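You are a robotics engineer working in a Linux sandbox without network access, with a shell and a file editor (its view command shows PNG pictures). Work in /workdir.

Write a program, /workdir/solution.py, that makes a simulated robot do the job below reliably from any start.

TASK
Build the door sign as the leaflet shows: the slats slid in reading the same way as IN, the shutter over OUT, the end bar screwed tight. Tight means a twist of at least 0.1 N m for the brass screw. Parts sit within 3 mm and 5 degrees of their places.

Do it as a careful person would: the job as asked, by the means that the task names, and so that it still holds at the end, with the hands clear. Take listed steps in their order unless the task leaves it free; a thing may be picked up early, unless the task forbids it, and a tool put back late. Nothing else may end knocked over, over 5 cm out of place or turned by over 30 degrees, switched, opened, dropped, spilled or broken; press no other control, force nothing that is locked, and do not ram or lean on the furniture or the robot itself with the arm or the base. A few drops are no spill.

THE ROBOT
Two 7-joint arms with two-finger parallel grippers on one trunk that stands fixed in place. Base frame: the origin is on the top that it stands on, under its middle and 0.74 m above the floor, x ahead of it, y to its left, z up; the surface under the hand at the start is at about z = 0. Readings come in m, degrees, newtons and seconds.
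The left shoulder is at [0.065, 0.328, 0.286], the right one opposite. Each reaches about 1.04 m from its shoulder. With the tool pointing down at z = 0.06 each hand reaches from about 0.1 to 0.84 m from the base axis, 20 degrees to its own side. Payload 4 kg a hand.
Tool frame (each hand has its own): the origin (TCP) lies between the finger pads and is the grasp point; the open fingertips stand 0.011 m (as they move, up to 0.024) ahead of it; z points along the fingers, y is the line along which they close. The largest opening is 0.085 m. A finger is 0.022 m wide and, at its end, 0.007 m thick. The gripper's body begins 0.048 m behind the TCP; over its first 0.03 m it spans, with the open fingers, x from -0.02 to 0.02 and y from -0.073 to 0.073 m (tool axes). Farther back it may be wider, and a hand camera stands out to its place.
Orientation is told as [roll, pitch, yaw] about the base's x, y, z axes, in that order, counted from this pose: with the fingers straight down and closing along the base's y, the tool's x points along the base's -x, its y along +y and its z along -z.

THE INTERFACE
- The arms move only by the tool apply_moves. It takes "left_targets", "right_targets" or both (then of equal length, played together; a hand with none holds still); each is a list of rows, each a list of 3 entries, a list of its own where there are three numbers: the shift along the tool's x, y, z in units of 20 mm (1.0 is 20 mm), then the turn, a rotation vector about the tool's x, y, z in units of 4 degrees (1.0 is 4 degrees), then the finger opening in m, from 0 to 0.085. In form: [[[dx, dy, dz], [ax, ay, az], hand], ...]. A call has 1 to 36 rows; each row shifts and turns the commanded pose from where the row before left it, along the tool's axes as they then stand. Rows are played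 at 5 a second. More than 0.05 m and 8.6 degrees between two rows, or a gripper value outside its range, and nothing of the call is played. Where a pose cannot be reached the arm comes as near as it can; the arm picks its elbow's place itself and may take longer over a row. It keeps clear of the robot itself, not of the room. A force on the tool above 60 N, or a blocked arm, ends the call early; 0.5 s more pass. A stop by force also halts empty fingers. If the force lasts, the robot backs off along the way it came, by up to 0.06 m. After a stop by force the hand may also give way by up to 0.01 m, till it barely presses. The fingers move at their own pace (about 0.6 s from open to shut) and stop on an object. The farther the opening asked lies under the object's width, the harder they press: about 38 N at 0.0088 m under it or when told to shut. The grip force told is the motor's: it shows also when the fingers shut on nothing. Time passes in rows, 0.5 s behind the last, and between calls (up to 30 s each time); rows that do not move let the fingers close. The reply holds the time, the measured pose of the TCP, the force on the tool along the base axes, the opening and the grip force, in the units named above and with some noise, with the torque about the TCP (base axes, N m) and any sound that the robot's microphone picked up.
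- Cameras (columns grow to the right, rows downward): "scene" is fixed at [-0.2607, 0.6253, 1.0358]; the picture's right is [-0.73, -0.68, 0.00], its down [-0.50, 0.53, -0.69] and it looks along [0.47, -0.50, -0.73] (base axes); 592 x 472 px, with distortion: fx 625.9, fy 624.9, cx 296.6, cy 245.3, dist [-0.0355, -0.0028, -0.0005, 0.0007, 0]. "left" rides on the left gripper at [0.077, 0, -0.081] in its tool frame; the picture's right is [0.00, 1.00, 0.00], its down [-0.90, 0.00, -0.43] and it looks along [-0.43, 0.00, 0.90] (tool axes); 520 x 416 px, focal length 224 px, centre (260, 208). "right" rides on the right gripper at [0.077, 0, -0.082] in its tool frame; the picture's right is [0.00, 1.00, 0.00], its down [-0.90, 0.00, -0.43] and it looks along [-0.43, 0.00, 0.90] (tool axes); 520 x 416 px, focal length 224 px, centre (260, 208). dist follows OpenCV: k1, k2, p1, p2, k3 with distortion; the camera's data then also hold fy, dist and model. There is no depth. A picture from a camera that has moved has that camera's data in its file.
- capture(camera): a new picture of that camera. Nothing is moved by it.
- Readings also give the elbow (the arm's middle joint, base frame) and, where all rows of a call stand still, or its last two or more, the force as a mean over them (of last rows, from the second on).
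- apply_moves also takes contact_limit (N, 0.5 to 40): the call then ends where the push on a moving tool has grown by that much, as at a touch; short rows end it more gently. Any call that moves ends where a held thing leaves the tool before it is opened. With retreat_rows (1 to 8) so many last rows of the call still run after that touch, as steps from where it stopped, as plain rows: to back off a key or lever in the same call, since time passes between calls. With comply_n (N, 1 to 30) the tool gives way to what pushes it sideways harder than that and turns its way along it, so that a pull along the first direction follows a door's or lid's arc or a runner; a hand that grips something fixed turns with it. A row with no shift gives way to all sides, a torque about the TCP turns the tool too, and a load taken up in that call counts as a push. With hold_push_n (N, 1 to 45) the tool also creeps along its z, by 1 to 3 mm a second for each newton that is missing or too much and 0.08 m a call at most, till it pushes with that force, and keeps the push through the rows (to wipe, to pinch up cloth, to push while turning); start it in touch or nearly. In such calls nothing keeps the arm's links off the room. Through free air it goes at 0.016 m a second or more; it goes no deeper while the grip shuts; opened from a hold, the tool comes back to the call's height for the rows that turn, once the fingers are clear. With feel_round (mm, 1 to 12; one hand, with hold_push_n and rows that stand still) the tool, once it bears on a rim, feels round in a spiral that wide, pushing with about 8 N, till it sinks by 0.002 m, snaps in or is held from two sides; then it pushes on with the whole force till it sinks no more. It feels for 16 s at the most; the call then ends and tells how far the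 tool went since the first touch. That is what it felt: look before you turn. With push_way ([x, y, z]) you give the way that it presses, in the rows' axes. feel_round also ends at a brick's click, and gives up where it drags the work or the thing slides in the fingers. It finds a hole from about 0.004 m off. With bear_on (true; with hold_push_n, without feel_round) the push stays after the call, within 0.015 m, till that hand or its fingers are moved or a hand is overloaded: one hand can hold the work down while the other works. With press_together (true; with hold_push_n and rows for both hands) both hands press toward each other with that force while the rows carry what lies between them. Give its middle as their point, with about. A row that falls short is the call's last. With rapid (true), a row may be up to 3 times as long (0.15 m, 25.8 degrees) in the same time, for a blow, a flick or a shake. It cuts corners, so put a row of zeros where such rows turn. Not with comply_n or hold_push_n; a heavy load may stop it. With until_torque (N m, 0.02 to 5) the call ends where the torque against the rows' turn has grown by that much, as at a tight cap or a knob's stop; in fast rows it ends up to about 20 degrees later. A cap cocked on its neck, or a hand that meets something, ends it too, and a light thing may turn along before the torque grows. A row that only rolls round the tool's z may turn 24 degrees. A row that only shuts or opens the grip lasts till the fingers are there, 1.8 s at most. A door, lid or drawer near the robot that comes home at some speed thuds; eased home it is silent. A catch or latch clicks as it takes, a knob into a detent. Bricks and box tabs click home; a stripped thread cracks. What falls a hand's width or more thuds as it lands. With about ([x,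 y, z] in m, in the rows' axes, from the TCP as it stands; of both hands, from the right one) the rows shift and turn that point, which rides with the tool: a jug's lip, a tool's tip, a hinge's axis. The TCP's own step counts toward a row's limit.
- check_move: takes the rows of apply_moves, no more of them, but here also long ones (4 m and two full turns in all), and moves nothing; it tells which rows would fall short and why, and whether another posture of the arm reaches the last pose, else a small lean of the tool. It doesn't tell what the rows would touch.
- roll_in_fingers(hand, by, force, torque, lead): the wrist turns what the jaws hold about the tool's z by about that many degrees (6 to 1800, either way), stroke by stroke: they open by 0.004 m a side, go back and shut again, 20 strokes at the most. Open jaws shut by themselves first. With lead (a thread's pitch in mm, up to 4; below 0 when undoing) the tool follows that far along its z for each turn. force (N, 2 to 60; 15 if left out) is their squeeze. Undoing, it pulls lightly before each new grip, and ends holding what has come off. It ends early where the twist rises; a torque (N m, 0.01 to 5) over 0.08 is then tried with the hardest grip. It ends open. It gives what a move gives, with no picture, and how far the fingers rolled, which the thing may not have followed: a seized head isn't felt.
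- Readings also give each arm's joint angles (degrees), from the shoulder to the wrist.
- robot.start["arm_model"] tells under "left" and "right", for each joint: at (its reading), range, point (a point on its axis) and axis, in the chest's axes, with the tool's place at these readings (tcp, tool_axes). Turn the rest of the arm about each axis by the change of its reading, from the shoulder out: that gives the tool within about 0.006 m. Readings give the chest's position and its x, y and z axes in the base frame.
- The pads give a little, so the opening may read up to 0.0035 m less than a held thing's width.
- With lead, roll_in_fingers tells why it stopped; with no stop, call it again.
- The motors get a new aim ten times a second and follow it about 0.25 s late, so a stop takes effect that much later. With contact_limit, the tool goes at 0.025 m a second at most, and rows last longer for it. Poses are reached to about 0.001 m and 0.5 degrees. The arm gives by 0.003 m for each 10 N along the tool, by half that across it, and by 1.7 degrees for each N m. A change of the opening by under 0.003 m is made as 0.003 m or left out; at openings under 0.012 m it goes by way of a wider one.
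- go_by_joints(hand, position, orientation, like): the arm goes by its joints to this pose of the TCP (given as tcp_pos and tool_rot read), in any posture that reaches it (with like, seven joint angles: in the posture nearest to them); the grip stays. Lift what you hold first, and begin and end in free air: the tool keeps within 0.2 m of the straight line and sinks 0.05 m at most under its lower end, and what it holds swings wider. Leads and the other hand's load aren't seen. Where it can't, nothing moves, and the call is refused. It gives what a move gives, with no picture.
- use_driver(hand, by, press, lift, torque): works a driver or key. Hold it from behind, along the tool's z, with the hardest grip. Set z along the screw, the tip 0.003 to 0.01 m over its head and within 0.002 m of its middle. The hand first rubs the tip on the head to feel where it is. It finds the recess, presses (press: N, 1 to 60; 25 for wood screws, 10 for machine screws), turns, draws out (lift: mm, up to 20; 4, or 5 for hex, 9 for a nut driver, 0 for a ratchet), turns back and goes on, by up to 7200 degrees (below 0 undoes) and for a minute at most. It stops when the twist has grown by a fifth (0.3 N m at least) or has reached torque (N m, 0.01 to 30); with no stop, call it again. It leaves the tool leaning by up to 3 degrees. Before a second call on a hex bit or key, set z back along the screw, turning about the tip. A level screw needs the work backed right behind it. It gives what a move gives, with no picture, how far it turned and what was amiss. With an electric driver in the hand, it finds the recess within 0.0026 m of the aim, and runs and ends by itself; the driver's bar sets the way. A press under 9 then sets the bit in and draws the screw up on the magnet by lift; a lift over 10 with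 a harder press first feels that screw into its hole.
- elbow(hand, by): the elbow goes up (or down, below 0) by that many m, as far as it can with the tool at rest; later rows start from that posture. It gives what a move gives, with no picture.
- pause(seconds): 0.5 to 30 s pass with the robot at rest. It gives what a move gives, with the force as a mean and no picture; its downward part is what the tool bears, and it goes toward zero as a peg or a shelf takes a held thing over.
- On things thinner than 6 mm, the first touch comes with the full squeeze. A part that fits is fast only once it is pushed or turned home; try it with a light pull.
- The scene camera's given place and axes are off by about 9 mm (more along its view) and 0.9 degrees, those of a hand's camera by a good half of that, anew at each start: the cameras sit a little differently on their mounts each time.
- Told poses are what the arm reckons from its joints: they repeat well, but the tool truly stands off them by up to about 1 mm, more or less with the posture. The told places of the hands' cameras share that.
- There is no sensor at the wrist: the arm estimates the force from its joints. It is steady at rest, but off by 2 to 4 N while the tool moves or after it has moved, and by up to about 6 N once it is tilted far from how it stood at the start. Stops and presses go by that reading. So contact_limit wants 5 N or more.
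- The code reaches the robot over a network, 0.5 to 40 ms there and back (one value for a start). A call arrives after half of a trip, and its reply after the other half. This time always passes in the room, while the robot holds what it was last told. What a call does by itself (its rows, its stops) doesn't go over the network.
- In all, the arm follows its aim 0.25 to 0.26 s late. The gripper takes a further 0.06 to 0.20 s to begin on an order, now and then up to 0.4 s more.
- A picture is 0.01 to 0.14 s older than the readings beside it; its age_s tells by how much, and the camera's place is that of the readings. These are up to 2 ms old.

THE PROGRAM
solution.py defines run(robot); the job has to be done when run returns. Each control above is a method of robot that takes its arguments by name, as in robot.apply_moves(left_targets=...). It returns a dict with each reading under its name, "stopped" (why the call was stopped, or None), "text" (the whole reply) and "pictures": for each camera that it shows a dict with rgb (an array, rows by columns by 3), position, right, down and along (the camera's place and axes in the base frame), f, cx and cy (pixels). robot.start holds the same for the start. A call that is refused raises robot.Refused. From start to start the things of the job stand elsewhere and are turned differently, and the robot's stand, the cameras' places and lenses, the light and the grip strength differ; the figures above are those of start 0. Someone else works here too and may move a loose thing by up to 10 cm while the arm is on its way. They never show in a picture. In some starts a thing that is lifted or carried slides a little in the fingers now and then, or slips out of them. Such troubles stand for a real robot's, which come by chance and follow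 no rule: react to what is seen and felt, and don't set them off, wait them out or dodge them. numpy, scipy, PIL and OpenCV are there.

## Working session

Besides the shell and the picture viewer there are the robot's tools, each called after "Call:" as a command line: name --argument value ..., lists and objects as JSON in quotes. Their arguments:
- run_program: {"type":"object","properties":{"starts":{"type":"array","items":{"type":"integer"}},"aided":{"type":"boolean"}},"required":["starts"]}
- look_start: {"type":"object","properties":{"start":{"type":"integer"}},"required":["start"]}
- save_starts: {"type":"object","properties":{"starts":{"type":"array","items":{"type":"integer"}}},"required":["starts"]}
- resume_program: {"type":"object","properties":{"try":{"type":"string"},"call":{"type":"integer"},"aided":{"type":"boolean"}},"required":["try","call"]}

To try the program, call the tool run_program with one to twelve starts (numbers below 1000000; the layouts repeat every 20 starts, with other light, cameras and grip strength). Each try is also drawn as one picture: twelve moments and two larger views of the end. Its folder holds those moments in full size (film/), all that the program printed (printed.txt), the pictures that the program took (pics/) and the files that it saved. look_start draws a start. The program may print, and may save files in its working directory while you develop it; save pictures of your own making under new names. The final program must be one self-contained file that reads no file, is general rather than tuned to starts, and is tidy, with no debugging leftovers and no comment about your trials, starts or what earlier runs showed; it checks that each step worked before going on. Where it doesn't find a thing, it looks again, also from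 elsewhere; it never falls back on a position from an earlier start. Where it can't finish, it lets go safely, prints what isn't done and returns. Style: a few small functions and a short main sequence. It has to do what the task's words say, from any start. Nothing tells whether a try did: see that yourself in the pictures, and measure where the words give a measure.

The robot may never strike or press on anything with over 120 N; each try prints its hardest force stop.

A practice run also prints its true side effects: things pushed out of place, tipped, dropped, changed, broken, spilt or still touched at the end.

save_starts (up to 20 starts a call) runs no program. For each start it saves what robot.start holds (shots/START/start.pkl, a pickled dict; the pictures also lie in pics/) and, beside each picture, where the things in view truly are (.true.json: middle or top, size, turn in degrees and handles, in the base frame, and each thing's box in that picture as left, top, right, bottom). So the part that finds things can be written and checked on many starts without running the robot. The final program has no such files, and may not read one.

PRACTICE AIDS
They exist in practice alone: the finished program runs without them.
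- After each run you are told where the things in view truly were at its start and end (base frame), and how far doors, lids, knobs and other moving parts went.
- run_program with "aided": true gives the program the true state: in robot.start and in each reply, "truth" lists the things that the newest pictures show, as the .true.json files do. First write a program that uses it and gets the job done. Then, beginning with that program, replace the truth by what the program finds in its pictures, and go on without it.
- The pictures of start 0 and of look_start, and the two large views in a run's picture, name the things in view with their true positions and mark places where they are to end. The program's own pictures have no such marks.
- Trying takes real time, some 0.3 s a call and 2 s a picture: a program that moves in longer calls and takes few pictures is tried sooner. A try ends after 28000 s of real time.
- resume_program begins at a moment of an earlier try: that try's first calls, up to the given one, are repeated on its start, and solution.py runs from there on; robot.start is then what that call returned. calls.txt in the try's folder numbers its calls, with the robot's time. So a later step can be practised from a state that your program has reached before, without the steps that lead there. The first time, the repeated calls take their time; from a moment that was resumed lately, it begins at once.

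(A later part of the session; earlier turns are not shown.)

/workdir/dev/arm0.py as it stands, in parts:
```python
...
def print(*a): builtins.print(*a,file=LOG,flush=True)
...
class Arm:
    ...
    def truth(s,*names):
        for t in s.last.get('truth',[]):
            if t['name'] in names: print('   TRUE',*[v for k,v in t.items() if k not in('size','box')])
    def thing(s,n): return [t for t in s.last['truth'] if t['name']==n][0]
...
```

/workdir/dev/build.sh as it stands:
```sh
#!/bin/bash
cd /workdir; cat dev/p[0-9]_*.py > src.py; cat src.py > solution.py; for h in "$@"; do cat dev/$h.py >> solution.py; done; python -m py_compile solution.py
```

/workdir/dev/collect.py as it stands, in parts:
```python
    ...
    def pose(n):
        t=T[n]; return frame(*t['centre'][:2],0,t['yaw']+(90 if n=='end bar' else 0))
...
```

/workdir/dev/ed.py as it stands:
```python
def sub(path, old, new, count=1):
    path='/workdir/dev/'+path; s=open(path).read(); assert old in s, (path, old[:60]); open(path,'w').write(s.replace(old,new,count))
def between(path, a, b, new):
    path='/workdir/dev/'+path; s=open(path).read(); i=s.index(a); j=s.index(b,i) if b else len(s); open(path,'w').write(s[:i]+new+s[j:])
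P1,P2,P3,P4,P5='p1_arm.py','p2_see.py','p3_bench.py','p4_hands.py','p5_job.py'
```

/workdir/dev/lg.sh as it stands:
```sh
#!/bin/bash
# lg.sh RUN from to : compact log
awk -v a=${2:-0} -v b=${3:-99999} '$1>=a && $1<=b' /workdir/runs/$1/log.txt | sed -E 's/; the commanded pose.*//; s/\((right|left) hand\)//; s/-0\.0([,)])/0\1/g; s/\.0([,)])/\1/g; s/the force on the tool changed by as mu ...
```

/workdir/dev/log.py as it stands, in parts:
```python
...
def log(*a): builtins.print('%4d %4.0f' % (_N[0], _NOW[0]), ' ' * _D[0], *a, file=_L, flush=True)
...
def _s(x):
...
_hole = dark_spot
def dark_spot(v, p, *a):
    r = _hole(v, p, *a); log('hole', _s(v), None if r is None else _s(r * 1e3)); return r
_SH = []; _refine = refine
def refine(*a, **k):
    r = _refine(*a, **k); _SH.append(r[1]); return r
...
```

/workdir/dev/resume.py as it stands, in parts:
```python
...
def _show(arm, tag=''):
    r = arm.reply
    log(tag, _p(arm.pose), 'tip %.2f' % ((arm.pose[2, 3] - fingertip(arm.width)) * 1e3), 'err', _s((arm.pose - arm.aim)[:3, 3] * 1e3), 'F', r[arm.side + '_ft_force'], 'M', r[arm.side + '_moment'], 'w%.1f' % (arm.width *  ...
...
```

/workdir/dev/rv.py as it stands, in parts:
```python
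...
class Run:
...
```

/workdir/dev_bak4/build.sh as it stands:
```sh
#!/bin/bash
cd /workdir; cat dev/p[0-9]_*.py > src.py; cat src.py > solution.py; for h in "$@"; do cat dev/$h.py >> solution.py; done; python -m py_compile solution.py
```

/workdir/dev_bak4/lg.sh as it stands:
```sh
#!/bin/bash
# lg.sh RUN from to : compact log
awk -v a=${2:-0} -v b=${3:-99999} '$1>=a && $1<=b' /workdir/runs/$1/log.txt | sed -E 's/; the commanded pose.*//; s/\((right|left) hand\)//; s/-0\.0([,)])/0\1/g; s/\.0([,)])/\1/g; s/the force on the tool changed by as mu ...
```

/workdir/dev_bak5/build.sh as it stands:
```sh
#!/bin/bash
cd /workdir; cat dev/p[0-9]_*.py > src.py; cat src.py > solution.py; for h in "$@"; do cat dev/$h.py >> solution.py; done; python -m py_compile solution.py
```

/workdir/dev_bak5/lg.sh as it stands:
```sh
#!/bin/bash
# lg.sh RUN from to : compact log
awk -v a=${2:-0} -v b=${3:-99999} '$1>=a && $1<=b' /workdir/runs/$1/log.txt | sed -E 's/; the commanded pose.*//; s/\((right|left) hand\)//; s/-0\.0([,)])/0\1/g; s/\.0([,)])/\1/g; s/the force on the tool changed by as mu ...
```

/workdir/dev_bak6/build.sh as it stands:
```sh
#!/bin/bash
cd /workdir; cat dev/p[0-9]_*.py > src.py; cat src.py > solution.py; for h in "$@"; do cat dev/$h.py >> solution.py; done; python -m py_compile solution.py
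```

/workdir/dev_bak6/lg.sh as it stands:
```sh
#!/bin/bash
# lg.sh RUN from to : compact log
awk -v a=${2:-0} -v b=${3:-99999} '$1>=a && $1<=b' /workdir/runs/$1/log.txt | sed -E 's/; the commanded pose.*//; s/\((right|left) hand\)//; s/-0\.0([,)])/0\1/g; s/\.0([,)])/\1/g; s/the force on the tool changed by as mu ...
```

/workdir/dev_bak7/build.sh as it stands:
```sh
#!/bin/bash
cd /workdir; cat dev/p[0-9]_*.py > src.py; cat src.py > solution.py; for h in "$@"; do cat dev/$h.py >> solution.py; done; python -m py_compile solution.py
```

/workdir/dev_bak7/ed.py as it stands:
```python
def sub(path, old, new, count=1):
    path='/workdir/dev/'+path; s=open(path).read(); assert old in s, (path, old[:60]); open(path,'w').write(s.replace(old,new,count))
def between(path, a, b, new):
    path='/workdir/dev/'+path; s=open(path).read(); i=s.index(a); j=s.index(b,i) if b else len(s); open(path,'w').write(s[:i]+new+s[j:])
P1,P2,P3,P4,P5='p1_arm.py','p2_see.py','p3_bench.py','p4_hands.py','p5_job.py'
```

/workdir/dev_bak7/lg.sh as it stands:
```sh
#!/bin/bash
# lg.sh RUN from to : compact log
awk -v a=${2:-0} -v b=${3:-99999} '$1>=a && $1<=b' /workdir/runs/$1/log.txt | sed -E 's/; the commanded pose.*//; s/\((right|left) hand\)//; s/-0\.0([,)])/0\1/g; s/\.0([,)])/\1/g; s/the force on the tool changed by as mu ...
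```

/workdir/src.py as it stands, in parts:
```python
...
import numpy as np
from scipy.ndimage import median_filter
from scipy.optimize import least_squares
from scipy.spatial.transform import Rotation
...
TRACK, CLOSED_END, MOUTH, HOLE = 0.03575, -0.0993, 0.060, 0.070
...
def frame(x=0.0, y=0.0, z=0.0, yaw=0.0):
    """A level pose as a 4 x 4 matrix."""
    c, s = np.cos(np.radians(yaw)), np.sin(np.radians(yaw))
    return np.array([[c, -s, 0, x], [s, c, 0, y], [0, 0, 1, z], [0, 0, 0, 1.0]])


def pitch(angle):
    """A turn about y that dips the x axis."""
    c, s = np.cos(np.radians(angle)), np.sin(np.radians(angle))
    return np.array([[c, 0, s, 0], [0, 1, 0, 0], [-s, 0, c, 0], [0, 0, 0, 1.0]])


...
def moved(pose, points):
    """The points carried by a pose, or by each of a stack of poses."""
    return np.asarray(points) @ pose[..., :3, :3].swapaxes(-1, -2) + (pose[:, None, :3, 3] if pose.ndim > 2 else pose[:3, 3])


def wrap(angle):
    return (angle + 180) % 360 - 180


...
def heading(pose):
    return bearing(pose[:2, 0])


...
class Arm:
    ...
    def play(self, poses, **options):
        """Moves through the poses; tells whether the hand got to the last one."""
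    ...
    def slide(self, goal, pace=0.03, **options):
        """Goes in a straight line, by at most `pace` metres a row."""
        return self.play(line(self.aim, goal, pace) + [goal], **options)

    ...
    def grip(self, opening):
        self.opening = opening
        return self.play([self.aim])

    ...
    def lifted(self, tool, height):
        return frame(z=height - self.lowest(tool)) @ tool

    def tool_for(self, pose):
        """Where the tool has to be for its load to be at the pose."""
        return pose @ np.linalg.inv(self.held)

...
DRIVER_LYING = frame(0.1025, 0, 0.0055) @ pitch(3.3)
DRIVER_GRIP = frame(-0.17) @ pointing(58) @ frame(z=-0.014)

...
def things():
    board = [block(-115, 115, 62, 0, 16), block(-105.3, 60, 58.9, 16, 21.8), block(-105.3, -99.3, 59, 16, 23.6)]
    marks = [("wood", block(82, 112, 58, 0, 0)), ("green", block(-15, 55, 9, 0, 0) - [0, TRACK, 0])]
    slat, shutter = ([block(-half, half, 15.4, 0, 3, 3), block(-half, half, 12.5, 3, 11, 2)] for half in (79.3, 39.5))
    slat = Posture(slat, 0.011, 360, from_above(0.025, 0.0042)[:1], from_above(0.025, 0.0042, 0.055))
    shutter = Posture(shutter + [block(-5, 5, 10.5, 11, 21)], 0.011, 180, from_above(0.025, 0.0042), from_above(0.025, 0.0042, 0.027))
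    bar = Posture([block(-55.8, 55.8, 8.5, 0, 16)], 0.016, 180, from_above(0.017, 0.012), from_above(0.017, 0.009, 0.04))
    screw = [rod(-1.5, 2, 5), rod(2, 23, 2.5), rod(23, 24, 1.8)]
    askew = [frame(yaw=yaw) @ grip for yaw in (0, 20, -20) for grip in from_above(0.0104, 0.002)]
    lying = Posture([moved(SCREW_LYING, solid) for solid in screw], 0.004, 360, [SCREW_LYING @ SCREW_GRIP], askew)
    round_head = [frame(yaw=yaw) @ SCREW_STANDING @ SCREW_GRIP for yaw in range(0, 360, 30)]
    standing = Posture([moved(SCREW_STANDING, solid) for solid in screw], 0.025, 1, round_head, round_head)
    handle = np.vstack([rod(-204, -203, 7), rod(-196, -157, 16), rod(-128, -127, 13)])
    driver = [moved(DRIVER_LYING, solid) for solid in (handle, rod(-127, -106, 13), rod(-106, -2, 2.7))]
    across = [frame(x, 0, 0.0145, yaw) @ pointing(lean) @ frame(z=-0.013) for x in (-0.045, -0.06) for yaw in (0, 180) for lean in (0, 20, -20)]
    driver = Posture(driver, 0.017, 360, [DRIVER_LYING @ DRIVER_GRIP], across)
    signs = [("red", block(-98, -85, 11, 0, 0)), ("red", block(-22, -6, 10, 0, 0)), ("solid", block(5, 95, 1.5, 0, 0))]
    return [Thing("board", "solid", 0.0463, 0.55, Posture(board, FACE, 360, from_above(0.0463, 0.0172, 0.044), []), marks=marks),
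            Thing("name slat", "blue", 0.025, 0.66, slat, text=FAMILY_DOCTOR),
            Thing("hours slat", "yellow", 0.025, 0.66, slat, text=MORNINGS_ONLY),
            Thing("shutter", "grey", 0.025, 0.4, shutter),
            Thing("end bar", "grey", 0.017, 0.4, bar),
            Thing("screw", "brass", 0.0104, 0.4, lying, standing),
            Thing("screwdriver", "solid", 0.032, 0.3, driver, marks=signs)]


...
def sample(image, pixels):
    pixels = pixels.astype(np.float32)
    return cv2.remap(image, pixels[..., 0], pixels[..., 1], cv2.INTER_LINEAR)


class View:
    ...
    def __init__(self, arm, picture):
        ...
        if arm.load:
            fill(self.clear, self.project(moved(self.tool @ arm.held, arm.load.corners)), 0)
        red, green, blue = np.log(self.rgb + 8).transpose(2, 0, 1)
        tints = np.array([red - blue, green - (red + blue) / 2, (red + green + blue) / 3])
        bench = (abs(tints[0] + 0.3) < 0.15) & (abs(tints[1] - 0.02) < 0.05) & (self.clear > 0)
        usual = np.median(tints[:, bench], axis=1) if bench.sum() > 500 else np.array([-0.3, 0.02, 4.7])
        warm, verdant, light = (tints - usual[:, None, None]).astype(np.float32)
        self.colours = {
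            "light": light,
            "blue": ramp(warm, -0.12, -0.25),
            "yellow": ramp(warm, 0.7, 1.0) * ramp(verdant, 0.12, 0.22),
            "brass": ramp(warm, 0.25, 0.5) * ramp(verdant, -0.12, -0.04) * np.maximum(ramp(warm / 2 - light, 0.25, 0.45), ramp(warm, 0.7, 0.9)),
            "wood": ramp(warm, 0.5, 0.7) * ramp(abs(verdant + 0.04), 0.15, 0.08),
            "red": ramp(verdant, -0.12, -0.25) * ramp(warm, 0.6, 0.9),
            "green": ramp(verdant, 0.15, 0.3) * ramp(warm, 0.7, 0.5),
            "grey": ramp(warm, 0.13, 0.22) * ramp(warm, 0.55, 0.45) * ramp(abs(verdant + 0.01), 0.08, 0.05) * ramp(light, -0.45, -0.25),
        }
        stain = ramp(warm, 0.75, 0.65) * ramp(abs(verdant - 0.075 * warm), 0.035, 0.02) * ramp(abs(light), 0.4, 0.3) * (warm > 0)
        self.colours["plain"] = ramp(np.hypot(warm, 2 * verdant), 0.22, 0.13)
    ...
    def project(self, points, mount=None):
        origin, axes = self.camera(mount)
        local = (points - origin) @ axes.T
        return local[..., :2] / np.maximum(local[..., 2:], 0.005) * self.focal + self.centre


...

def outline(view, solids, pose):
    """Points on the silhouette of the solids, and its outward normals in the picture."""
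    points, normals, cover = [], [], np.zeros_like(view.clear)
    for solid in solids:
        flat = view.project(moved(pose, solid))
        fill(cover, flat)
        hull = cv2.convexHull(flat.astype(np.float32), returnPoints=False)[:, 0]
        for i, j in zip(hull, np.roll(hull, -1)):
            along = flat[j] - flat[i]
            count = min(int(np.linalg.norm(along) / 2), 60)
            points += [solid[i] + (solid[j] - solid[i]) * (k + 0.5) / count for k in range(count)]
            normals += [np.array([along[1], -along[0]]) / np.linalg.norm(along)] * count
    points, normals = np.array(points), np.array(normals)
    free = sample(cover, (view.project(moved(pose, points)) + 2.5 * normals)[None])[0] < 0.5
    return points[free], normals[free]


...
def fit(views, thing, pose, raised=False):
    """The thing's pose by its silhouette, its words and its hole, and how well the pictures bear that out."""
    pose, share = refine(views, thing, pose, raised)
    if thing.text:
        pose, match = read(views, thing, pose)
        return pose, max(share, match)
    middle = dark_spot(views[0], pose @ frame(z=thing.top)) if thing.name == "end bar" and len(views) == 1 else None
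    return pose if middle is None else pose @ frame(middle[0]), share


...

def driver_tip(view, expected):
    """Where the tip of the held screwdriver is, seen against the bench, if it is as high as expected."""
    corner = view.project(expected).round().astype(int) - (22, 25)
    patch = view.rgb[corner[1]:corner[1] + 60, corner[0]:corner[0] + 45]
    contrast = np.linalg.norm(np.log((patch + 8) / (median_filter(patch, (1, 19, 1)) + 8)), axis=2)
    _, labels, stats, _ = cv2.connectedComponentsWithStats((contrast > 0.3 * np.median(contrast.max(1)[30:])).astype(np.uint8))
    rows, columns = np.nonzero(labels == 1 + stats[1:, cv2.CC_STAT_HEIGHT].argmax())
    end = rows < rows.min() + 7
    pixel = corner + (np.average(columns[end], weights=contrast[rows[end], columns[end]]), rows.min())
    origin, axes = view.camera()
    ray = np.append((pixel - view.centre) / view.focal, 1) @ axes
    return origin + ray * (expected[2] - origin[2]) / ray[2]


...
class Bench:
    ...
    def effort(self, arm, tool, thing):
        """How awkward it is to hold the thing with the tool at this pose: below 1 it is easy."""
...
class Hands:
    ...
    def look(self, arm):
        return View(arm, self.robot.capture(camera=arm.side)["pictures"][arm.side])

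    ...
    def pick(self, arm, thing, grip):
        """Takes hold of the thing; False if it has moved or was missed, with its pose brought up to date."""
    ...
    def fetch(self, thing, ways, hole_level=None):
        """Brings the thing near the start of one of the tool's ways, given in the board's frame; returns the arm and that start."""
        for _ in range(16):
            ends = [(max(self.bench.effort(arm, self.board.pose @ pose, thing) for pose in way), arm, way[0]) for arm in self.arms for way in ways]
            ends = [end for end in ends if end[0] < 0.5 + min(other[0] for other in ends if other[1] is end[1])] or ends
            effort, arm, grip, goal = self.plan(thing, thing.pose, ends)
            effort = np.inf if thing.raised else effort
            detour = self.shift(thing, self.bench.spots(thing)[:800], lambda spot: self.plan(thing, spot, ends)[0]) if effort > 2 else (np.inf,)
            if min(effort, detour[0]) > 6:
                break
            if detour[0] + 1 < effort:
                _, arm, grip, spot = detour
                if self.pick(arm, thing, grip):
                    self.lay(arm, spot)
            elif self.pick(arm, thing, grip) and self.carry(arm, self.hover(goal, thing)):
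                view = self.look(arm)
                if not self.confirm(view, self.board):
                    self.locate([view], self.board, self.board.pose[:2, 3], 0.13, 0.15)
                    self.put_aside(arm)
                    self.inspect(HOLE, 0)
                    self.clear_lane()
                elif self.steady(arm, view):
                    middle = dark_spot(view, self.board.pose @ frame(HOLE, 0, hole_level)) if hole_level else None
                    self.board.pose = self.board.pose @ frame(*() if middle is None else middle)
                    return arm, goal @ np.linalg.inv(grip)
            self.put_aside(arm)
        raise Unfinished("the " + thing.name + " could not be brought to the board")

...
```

View /tmp/o.png

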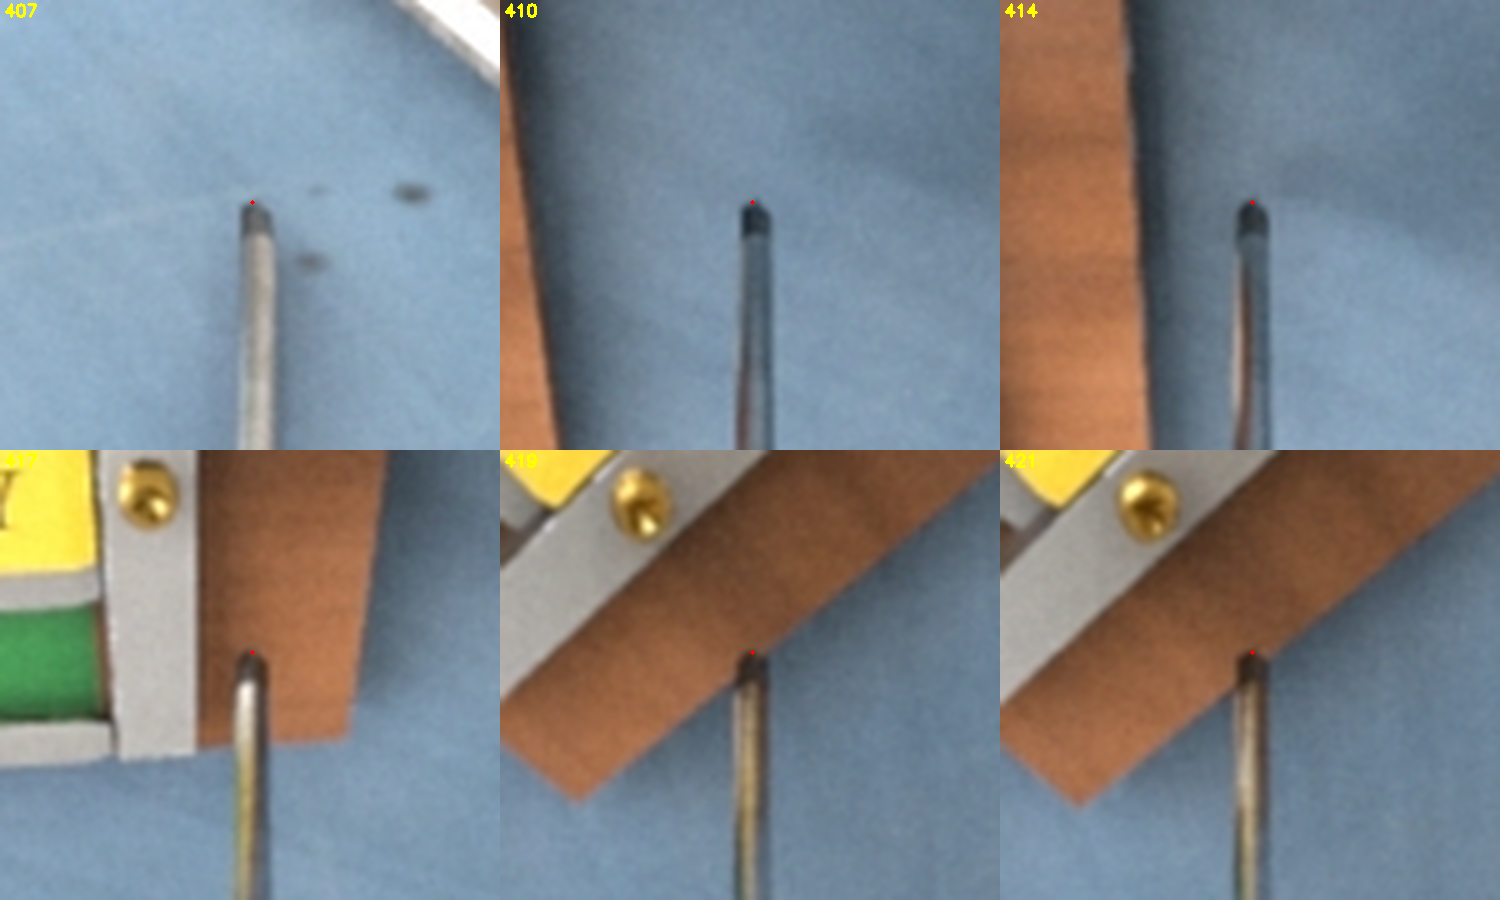

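```bash
cd /workdir; cat > /tmp/t6.py <<'E'
import sys; sys.path.insert(0,'dev')
from rv import *
def spot(view, layer, pose, radius, reach=0.0045):
    ticks, turns = np.linspace(-reach, reach, 61), np.arange(24) * np.pi / 12
    middles = np.array([(x, y, 0) for x in ticks for y in ticks])
    inside, outside = (sample(layer, view.project(moved(pose, middles[:, None] + ring * np.c_[np.cos(turns), np.sin(turns), 0 * turns])))
                       for ring in (radius*0.7, radius*1.3))
    contrast = np.sort(outside - inside, axis=1)[:, :16].mean(1)
    return middles[contrast > 0.8 * contrast.max(), :2].mean(0)*1e3, round(float(contrast.max()),2)
for run,ns,ref in (('047_start19',(407,410,414,417,419,421,427,433,439,445),410),('046_start19',(388,390,392,395,397),388)):
  R=Run(run)
  for n in ns:
    v=R[n]; held=R[ref].d['held']
    own=v.tool@held@(DRIVER_LYING if run[2]=='7' else frame(.1025,0,.0155-.006))
    B=v.truth['door sign board']; S=v.truth['brass screw']
    P=frame(*own[:3,3],heading(v.tool))@frame(-.003)
    H=frame(*S['centre'][:2],.028,heading(v.tool))
    blue=np.log(v.rgb[...,2]+8)
    print(n,'tip',spot(v,v.colours['light'],P,.003,.006),spot(v,blue,P,.003,.006),'head',spot(v,blue,H,.0052,.006),spot(v,-v.colours['brass'],H,.0052,.006), v.project(H[:3,3]))
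E
python3 /tmp/t6.py
```

```text
407 tip (array([-1.7, -0.7]), 0.15) (array([-2. , -0.7]), 0.18) head (array([nan, nan]), 0.0) (array([nan, nan]), 0.0) [-63.1 231. ]
410 tip (array([-0.6, -0.6]), 0.42) (array([-0.7, -0.6]), 0.41) head (array([0.2, 1.1]), 0.89) (array([-0.1,  1.3]), 0.97) [178.5 100.2]
414 tip (array([-0.3, -0.2]), 0.38) (array([-0.3, -0.2]), 0.38) head (array([0.2, 1.1]), 0.8) (array([0.2, 1.4]), 1.0) [197.6 103.7]
417 tip (array([-0.1, -0.6]), 0.18) (array([-3.4,  2.5]), 0.11) head (array([0.3, 1.9]), 0.63) (array([0.6, 2.1]), 1.0) [248.   48.3]
419 tip (array([-0.5, -0.2]), 0.28) (array([-0.6, -0. ]), 0.28) head (array([1.4, 2.7]), 0.38) (array([2.6, 2.3]), 0.33) [246.4  51.3]
421 tip (array([-0.5,  0.1]), 0.29) (array([-0.5,  0.3]), 0.33) head (array([1.5, 2.8]), 0.45) (array([2.6, 2.3]), 0.26) [248.   51.4]
427 tip (array([-0.6, -0. ]), 0.34) (array([-0.4,  0. ]), 0.29) head (array([1.6, 2.7]), 0.38) (array([1.7, 2.5]), 0.41) [248.   57.2]
433 tip (array([-0.4, -0. ]), 0.45) (array([-0.3, -0. ]), 0.45) head (array([-0. ,  1.6]), 0.46) (array([0.9, 1.8]), 0.73) [247.8  56.1]
439 tip (array([-2.1,  3.5]), 0.22) (array([-2.4,  4.6]), 0.26) head (array([0. , 1.6]), 0.74) (array([-0.1,  1.7]), 1.0) [247.3  54.6]
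445 tip (array([-0.4, -0.6]), 0.37) (array([-0.5, -0.6]), 0.38) head (array([0.9, 1.8]), 0.96) (array([0.5, 1.6]), 1.0) [246.8  52.4]
388 tip (array([-4.7,  0.7]), 0.33) (array([-4.7,  0.7]), 0.32) head (array([0.5, 1.4]), 0.12) (array([0.4, 1.5]), 0.03) [249.8 169.7]
390 tip (array([ 2.2, -2.3]), 0.18) (array([ 2.1, -2.6]), 0.18) head (array([0.1, 0.9]), 0.41) (array([1.5, 0.6]), 0.55) [258.8  80. ]
392 tip (array([3. , 0.7]), 0.18) (array([3. , 0.7]), 0.17) head (array([1.4, 0.4]), 0.57) (array([1.4, 0.6]), 0.83) [258.4  86. ]
395 tip (array([2.5, 0.9]), 0.23) (array([2.5, 0.9]), 0.21) head (array([0.4, 1.7]), 0.45) (array([1.7, 1.4]), 0.43) [269.4  64.6]
397 tip (array([2.7, 0.6]), 0.16) (array([ 1.3, -2.5]), 0.13) head (array([-0.4,  1.6]), 0.47) (array([2.1, 0.9]), 0.37) [268.8  65.4]/tmp/t6.py:9: RuntimeWarning: Mean of empty slice.
  return middles[contrast > 0.8 * contrast.max(), :2].mean(0)*1e3, round(float(contrast.max()),2)
numpy/_core/_methods.py:136: RuntimeWarning: invalid value encountered in divide
  ret = um.true_divide(
```

```bash
cd /workdir/dev; python3 - <<'E'
from ed import *
between(P2,'def dark_spot(','def outline(','''def dark_spot(view, pose, radius=0.0033, shade="light"):
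    """The pose shifted to the middle of the round spot near its origin, or None."""
    ticks, turns = np.arange(-0.0051, 0.0052, 0.00015), np.arange(24) * np.pi / 12
    middles = np.array([(x, y, 0) for x in ticks for y in ticks])
    inside, outside = (sample(view.colours[shade], view.project(moved(pose, middles[:, None] + ring * np.c_[np.cos(turns), np.sin(turns), 0 * turns])))
                       for ring in (0.7 * radius, 1.3 * radius))
    contrast = np.sort(outside - inside, axis=1)[:, :16].mean(1)
    return pose @ frame(*middles[contrast > 0.8 * contrast.max()].mean(0)) if contrast.max() > 0.2 else None


''')
between(P2,'\n\ndef driver_tip(',None,'')
sub(P1,'from scipy.ndimage import median_filter\n','')
sub(P2,'''    middle = dark_spot(views[0], pose @ frame(z=thing.top)) if thing.name == "end bar" and len(views) == 1 else None
    return pose if middle is None else pose @ frame(middle[0]), share''','''    hole = dark_spot(views[0], pose @ frame(z=thing.top)) if thing.name == "end bar" and len(views) == 1 else None
    return pose if hole is None else pose @ frame(pose[:3, 0] @ (hole - pose)[:3, 3]), share''')
sub(P2,'''            "light": light,
''','''            "light": light,
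            "cold light": blue,
''')
sub(P4,'''                    middle = dark_spot(view, self.board.pose @ frame(HOLE, 0, hole_level)) if hole_level else None
                    self.board.pose = self.board.pose @ frame(*() if middle is None else middle)
''','''                    hole = dark_spot(view, self.board.pose @ frame(HOLE, 0, hole_level)) if hole_level else None
                    self.board.pose = self.board.pose if hole is None else hole @ frame(-HOLE, 0, -hole_level)
''')
sub(P2,'''DRIVER_GRIP = frame(-0.17)''','''DRIVER_STANDING = pitch(90) @ np.linalg.inv(DRIVER_LYING)
DRIVER_GRIP = DRIVER_LYING @ frame(-0.17)''')
sub(P2,'[DRIVER_LYING @ DRIVER_GRIP], across','[DRIVER_GRIP], across')
sub('log.py',"None if r is None else _s(r * 1e3))","None if r is None else _s((np.linalg.inv(p) @ r)[:2, 3] * 1e3))")
E
cat > x1.py <<'E'


def _tru(hands):
    B = _T['door sign board']; S = _T['brass screw']; D = _T['cross screwdriver']
    return 'board %s %s screw %.0f z%.0f drv foot %.0f tilt %s' % (B['centre'][:2], B['yaw'], wrap(S['yaw'] - B['yaw']), S['centre'][2] * 1e3, D['foot_top_z'][0] * 1e3, D['tilt'])

def trial(hands):
    driver, board = hands.things[6], hands.board
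    ways = [[pose @ DRIVER_STANDING @ DRIVER_GRIP for pose in [frame(0.14, 0.02, 0, yaw)] + [frame(HOLE, 0, 0.03, yaw + turn) for turn in range(-50, 51, 20)]] for yaw in range(0, 360, 15)]
    arm, place = hands.fetch(driver, ways)
    touch = arm.tool_for(board.pose @ place)
    yaw = heading(touch)
    arm.slide(frame(z=0.012) @ touch, 0.01)
    arm.slide(frame(z=-0.008) @ touch, 0.002, contact_limit=8); _show(arm, 'touch')
    bottom = arm.pose[2, 3]
    arm.slide(frame(z=0.01) @ arm.aim, 0.005)
    view = hands.look(arm)
    own = arm.pose @ arm.held @ DRIVER_LYING
    blob = dark_spot(view, frame(*own[:2, 3], arm.pose[2, 3] - bottom, yaw) @ frame(-0.003), 0.003)
    shift = moved(blob, [0.003, 0, 0]) - own[:3, 3]
    arm.held = np.linalg.inv(arm.pose) @ frame(*shift) @ arm.pose @ arm.held
    log('tip', _s(shift * 1e3), _tru(hands))
    axis = frame(*moved(board.pose, [HOLE, 0, 0]), yaw)
    at = lambda z, turn, aside=0: arm.tool_for(axis @ frame(0, 0, z, turn) @ frame(0, aside) @ DRIVER_STANDING)
    def state(tag):
        v = hands.look(arm)
        own = np.linalg.inv(axis) @ arm.pose @ arm.held @ DRIVER_LYING
        p, s = refine([v], board, board.pose)
        log(tag, _s(own[:3, 3] * 1e3), 'F', arm.reply['left_ft_force'], 'M', arm.reply['left_moment'], 'w%.1f' % (arm.width * 1e3), _tru(hands), 'seen %.1f s%.2f' % (heading(p), s), (arm.stopped or '')[:20])
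    arm.slide(arm.lifted(arm.aim, 0.04), 0.01)
    arm.slide(at(0.04, 0), 0.01)
    for stroke in range(2):
        arm.play([at(0.04, t, 0.015) for t in range(-40 * stroke, 51, 5)])
        head = dark_spot(hands.look(arm), axis @ frame(z=0.028), 0.0052, 'cold light')
        axis = head @ frame(z=-0.028)
        arm.slide(at(0.038, 50), 0.005)
        arm.slide(at(0.033, 50), 0.002); state('over')
        arm.slide(at(0.024, 50), 0.001, contact_limit=8); state('touch')
        for t in range(50, -51, -10):
            arm.play([at(0.026, t + 5), at(0.026, t)] if t < 50 else [at(0.026, t)]); state('turn %d' % t)
            if abs(wrap(_T['door sign board']['yaw'] - heading(board.pose))) > 12: break
        arm.slide(frame(z=0.012) @ arm.aim, 0.004); state('up')
        if t > -50: break
E
./build.sh log resume x1
```

```text
(no output)
```

Call:
resume_program --try "042_start19" --call 364 --aided true

```text
start 19: the program ran to its end; ended at 842 s after 107 calls; force stops 0; side effects: door driver is still touched; picture: runs/048_start19/film.png
truly, at the start (base frame, m): door sign board middle [0.234, 0.022, 0.012], turned -92.0 degrees; name slat middle [0.456, 0.109, 0.006], turned -88.0 degrees; hours slat middle [0.35, 0.034, 0.006], turned -88.0 degrees; shutter middle [0.446, -0.14, 0.011], turned 61.0 degrees; end bar middle [0.198, -0.135, 0.008], turned -94.0 degrees; brass screw middle [0.501, -0.05, 0.004], turned -46.0 degrees; screw holder middle [0.418, -0.235, 0.009], turned -90.0 degrees; letter c middle [0.441, 0.301, 0.008], turned -104.0 degrees; leaflet middle [0.632, -0.03, 0.133], turned -90.0 degrees; mug middle [0.65, -0.41, 0.048], turned 130.0 degrees; cross screwdriver middle [0.244, 0.227, 0.015], turned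 155.0 degrees; letter e middle [0.433, 0.38, 0.008], turned -84.0 degrees; letter i middle [0.441, 0.46, 0.008], turned -110.0 degrees; insulating tape middle [0.66, 0.41, 0.01], turned 90.0 degrees
truly, at the end (base frame, m): door sign board middle [0.23, 0.034, 0.018], turned -81.0 degrees; name slat middle [0.262, 0.059, 0.026], turned -81.0 degrees; hours slat middle [0.227, 0.054, 0.026], turned -81.0 degrees; shutter middle [0.185, 0.087, 0.029], turned 99.0 degrees; end bar middle [0.241, -0.035, 0.027], turned -82.0 degrees; brass screw middle [0.24, -0.035, 0.026], turned 175.0 degrees; cross screwdriver middle [0.243, -0.031, 0.139], turned 84.0 degrees; screw holder middle [0.418, -0.235, 0.009], turned -90.0 degrees; leaflet middle [0.632, -0.03, 0.133], turned -90.0 degrees
```

```bash
cd /workdir; W=260 dev/lg.sh 048_start19 384 500
```

```text
384 732 confirm v384 screwdriver OK s0.67 (417.2,-58.9,0,58.9) true(0.3,-0.7,15,0.1) tilt1
384 732 close_on L screwdriver (-78.6,0,23.4,0.0 p55) OK w33.5 f20.8
384 732 pick OK 
384 732 carry L (305.9,-102.3,181.9,27.7 p-32)
386 736 ! l wanted (305.9,-102.3,206.5,27.7 p-32) at (328.7,-113.2,185.4,39.1 p-2) w0.0 stopped in row 9 : the held thing left the tool
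386 736 find screwdriver
396 748 follow [v390,v393,v396] OK s0.68 (206.6,26.9,0,-62.6) true(1,2.2,12,-0.4) tilt0
396 748 locate [v390,v393,v396] screwdriver [0.329, -0.113] 0.25 0.22 True OK (336,-75.7,0,42.9) true(-0.1,-1.7,8,-0.9) tilt173
396 748 carry NO 
396 748 shift screwdriver [800] -> [0.6534,L,(-49.4,0,26.7,180.0 p-20),(236.6,-363.1,0,-150)] 
396 748 pick L screwdriver (-49.4,0,26.7,180.0 p-20)
398 757 locate [v398] screwdriver [0.336, -0.076] 0.13 OK (335.8,-77,0,42.4) true(0.9,-0.8,8,-0.4) tilt173
398 757 confirm v398 screwdriver OK s0.74 (334.8,-77.2,0,43.2) true(1.7,-1.3,8,-1.2) tilt173
400 759 confirm v400 screwdriver OK s0.55 (334.7,-77.4,0,43.3) true(1.9,-1.3,8,-1.3) tilt173
403 762 confirm v403 screwdriver OK s0.65 (334.7,-77.5,0,43.6) true(1.9,-1.2,8,-1.6) tilt173
403 762 close_on L screwdriver (-49.4,0,26.7,180.0 p-20) OK w33.5 f20.6
403 762 pick OK 
403 762 lay L (236.6,-363.1,0,-150)
403 762 carry L (279.1,-338.6,25.6,30.0 p-20)
403 762 route [[0.05, 0, 0, 0, 0.0],False]
406 769 ! l wanted (279.1,-338.6,53,30.0 p-20) at (319.5,-242.1,52,-71.0 p-20) w33.5 None [66, 85, -10, 2, 12, 113, 5]
406 769 carry NO 
406 769 put_aside screwdriver
406 769 lay L (206.6,-213.1,0,150)
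406 769 carry L (249.1,-237.7,25.6,-30.0 p-20)
408 772 carry OK 
412 777 shift screwdriver [800] -> [0.6534,L,(-49.4,0,26.7,180.0 p-20),(236.6,-363.1,0,-150)] 
412 777 pick L screwdriver (-49.4,0,26.7,180.0 p-20)
415 779 locate [v415] screwdriver [0.207, -0.213] 0.13 OK (206.6,-211.6,0,149.5) true(1.7,0.3,8,-0.5) tilt173
415 779 confirm v415 screwdriver OK s0.84 (206.6,-211.6,0,149.5) true(1.7,0.3,8,-0.5) tilt173
417 780 confirm v417 screwdriver OK s0.72 (206.9,-212.1,0,149.4) true(2.2,0,8,-0.4) tilt173
420 784 confirm v420 screwdriver OK s0.57 (207,-212.4,0,149.9) true(2.4,-0.3,8,-0.9) tilt173
420 784 close_on L screwdriver (-49.4,0,26.7,180.0 p-20) OK w33.1 f20.9
420 784 pick OK 
420 784 lay L (236.6,-363.1,0,-150)
420 784 carry L (279.4,-338.4,26.4,30.0 p-20)
420 784 route [[0.05, 0, 0, 0, 0.0],False]
423 789 ! l wanted (279.4,-338.4,53.8,30.0 p-20) at (273.3,-314.1,53.2,-9.7 p-20) w32.8 None [64, 85, -11, 1, -6, 105, -57]
423 789 carry NO 
423 789 put_aside screwdriver
423 789 lay L (236.6,-303.1,0,-120)
423 789 carry L (261.3,-260.3,26.4,60.0 p-20)
423 789 route [[0.05, 0, 0, 0, 0.0],False]
425 793 carry OK 
429 798 pick L screwdriver (-78.6,0,23.4,0.0 p55)
432 806 locate [v432] screwdriver [0.237, -0.303] 0.13 OK (236,-305.3,0,-120.4) true(0.6,0.4,8,-0.6) tilt173
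432 806 confirm v432 screwdriver OK s0.88 (235.9,-305.4,0,-120.4) true(0.5,0.4,8,-0.6) tilt173
434 807 confirm v434 screwdriver OK s0.81 (237,-305.3,0,-120.3) true(1.1,-0.5,8,-0.7) tilt173
437 811 confirm v437 screwdriver OK s0.81 (237.1,-305,0,-120.1) true(0,-0.1,8,0.1) tilt173
437 811 close_on L screwdriver (-78.6,0,23.4,0.0 p55) OK w33.5 f21.5
437 811 pick OK 
437 811 carry L (297.7,-113.4,181.9,-92.6 p-32)
439 816 carry OK 
440 816 confirm v440 board OK s0.90 (208.4,26.7,0,-62.6) true(0.1,0.7,12,-0.4) tilt0
440 816 steady L v440 OK [[-0.25, 0.74], [0.25, 0.35], [1.25, 0.75], [5.75, -0.07], [0.5, 0.71]] true(0.5,-0.6,8.5,-117.9 p-83) tilt 86
440 816 fetch -> [L,(130.1,25.7,102,-30.0 p-87)] 
442 820 touch l [0.9, 0.1, 8.3] tip 159.3 w33.5
442 820 touch (291.2,-94.8,182.4,-92.8 p-32) tip 159.25 err [0, 0, 0.0] F [-2, -1.6, 3.5] M [-0.13, -0.34, -0.31] w33.5 21.3 q7 4.1 stopped in row 10 : the force on the tool changed
444 821 hole v444 [0.872, 0.033]
444 821 tip [-0.007, -0.873, -0.278] board [0.209, 0.027] -63.0 screw -77 z17 drv foot 10 tilt 87
448 827 hole v448 [0.209, 1.197]
451 830 over [0.017, -0.513, 33.0] F [-0.9, -0.5, 1.6] M [-0.16, -0.36, -0.14] w33.5 board [0.209, 0.027] -63.0 screw -77 z17 drv foot 33 tilt 87 seen -62.6 s0.89 
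452 833 touch l [-0.2, 0, 4.1] tip 187.4 w33.5
453 833 touch [0.022, -0.612, 28.1] F [-1.6, -1.5, 3.7] M [0, -0.53, -0.12] w33.5 board [0.209, 0.027] -63.0 screw -77 z17 drv foot 27 tilt 86 seen -62.6 s0.87 stopped in row 10 (l
455 833 turn 50 [-0.298, -0.574, 28.011] F [-1.6, -0.8, 8.3] M [0, -0.49, -0.08] w33.5 board [0.209, 0.027] -63.0 screw -77 z17 drv foot 27 tilt 86 seen -62.6 s0.89 
457 834 turn 40 [0.276, -0.547, 27.711] F [-1.5, -0.3, 6.1] M [0.16, -0.36, -0.18] w33.5 board [0.209, 0.027] -63.0 screw -77 z17 drv foot 27 tilt 86 seen -62.5 s0.85 
459 835 turn 30 [0.479, -0.756, 26.924] F [-2.1, -1.9, 4.9] M [-0.02, -0.18, -0.15] w33.5 board [0.209, 0.027] -63.0 screw -77 z17 drv foot 26 tilt 86 seen -62.8 s0.93 
461 836 turn 20 [0.535, -0.691, 27.1] F [-1.9, -0.9, 4.7] M [0.02, -0.19, 0.01] w33.5 board [0.209, 0.027] -63.0 screw -82 z17 drv foot 26 tilt 86 seen -62.8 s0.88 
463 837 turn 10 [0.879, -0.722, 26.991] F [-0.5, -1.7, 3.8] M [0.24, 0.08, 0.28] w33.5 board [0.209, 0.027] -63.0 screw -92 z17 drv foot 26 tilt 86 seen -62.7 s0.80 
465 838 turn 0 [0.668, -0.626, 26.801] F [-1.4, -1.8, 5.5] M [0.02, -0.19, 0.13] w33.5 board [0.209, 0.027] -64.0 screw -101 z17 drv foot 26 tilt 86 seen -63.4 s0.89 
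467 840 turn -10 [1.281, 0.338, 27.071] F [-0.8, -1.4, 4.9] M [0.03, -0.1, 0.17] w33.5 board [0.22, 0.031] -73.0 screw -102 z17 drv foot 26 tilt 87 seen -72.7 s0.89 
469 840 turn -20 [1.481, 0.693, 27.071] F [-0.9, -2, 4.3] M [0.07, -0.46, 0.11] w33.5 board [0.23, 0.033] -81.0 screw -104 z17 drv foot 26 tilt 87 seen -69.1 s0.19 
471 842 up [-0.264, -0.309, 36.591] F [-2, -1.8, -4.1] M [0.09, -0.12, -0.1] w33.5 board [0.23, 0.034] -81.0 screw -104 z26 drv foot 36 tilt 87 seen -68.1 s0.22 
471 842 END na(-19.7,35.5,26,0) ho(-20.2,0.2,26,0) sh(-59.4,-36.2,29,180) en(69.9,0.1,27,89) sc(69.7,-0.9,26,-104) sc(66.2,2.7,139,165)
```

```bash
cd /workdir/dev
cp x1.py x_drive.py; cat > x1.py <<'E'


def trial(hands):
    driver, board = hands.things[6], hands.board
    arm = hands.arms[0]; grip = min(driver.spare_grips, key=lambda g: hands.bench.effort(arm, driver.pose @ g, driver))
    home = driver.pose
    while not hands.pick(arm, driver, grip): pass
    arm.slide(frame(z=0.03) @ arm.aim, 0.008)
    axis = driver.pose @ frame(z=0.045)
    roll = np.eye(4); start = arm.aim
    path = []
    for a in range(5, 61, 5):
        roll[:3, :3] = Rotation.from_euler('x', a, degrees=True).as_matrix()
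        path.append(axis @ roll @ np.linalg.inv(axis) @ start)
    arm.play(path)
    arm.grip(0.06); arm.load = None
    arm.slide(arm.aim @ frame(z=-0.04), 0.01)
    arm.slide(frame(z=0.1) @ start); hands.look(arm); log(_T['cross screwdriver'])
E
./build.sh log resume x1
```

```text
(no output)
```

Call:
resume_program --try "042_start19" --call 364 --aided true

```text
start 19: the program ran to its end; ended at 720 s after 13 calls; force stops 0; side effects: none; picture: runs/049_start19/film.png
truly, at the start (base frame, m): door sign board middle [0.234, 0.022, 0.012], turned -92.0 degrees; name slat middle [0.456, 0.109, 0.006], turned -88.0 degrees; hours slat middle [0.35, 0.034, 0.006], turned -88.0 degrees; shutter middle [0.446, -0.14, 0.011], turned 61.0 degrees; end bar middle [0.198, -0.135, 0.008], turned -94.0 degrees; brass screw middle [0.501, -0.05, 0.004], turned -46.0 degrees; screw holder middle [0.418, -0.235, 0.009], turned -90.0 degrees; letter c middle [0.441, 0.301, 0.008], turned -104.0 degrees; leaflet middle [0.632, -0.03, 0.133], turned -90.0 degrees; mug middle [0.65, -0.41, 0.048], turned 130.0 degrees; cross screwdriver middle [0.244, 0.227, 0.015], turned 155.0 degrees; letter e middle [0.433, 0.38, 0.008], turned -84.0 degrees; letter i middle [0.441, 0.46, 0.008], turned -110.0 degrees; insulating tape middle [0.66, 0.41, 0.01], turned 90.0 degrees
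truly, at the end (base frame, m): door sign board middle [0.209, 0.027, 0.012], turned -63.0 degrees; name slat middle [0.232, 0.061, 0.022], turned -63.0 degrees; hours slat middle [0.2, 0.045, 0.022], turned -63.0 degrees; shutter middle [0.15, 0.064, 0.027], turned 117.0 degrees; end bar middle [0.24, -0.036, 0.018], turned -63.0 degrees; brass screw middle [0.24, -0.036, 0.017], turned -140.0 degrees; cross screwdriver middle [0.216, 0.176, 0.012], turned 133.0 degrees; letter c middle [0.441, 0.301, 0.008], turned -104.0 degrees; letter e middle [0.433, 0.38, 0.008], turned -84.0 degrees; letter i middle [0.441, 0.46, 0.008], turned -110.0 degrees; letter a middle [0.433, 0.54, 0.008], turned -80.0 degrees; name board middle [0.298, 0.58, 0.013], turned -90.0 degrees; leaflet middle [0.632, -0.03, 0.133], turned -90.0 degrees
```

```bash
cd /workdir; W=260 dev/lg.sh 049_start19 364 500 | tail -8
```

```text
366 706 locate [v366] screwdriver [0.244, 0.227] 0.13 OK (245.5,226.7,0,155.1) true(1.5,0.4,15,-0.1) tilt0
366 706 confirm v366 screwdriver OK s0.76 (245.5,226.7,0,155.1) true(1.5,0.4,15,-0.1) tilt0
368 707 confirm v368 screwdriver OK s0.64 (245.9,226.4,0,155.4) true(2,0.2,15,-0.4) tilt0
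371 711 confirm v371 screwdriver OK s0.62 (246.1,226.4,0,155.8) true(2.1,0.3,15,-0.8) tilt1
371 711 close_on L screwdriver (-49.4,0,26.7,180.0 p-20) OK w33.1 f21.0
371 711 pick OK 
377 720 {'name': 'cross screwdriver', 'centre': [0.216, 0.176, 0.012], 'size': [0.204, 0.034, 0.031], 'yaw': 133, 'tilt': 105, 'foot_top_z': [-0.016, 0.04], 'handles': [[0.254, 0.135, 0.017]]}
377 720 END na(-19.9,35.9,22,0) ho(-20.1,0.2,22,0) sh(-59.8,-35.8,27,180) en(70.2,-1,18,90) sc(70.2,-1,17,-77) sc(-129.6,73.9,12,-164)
```

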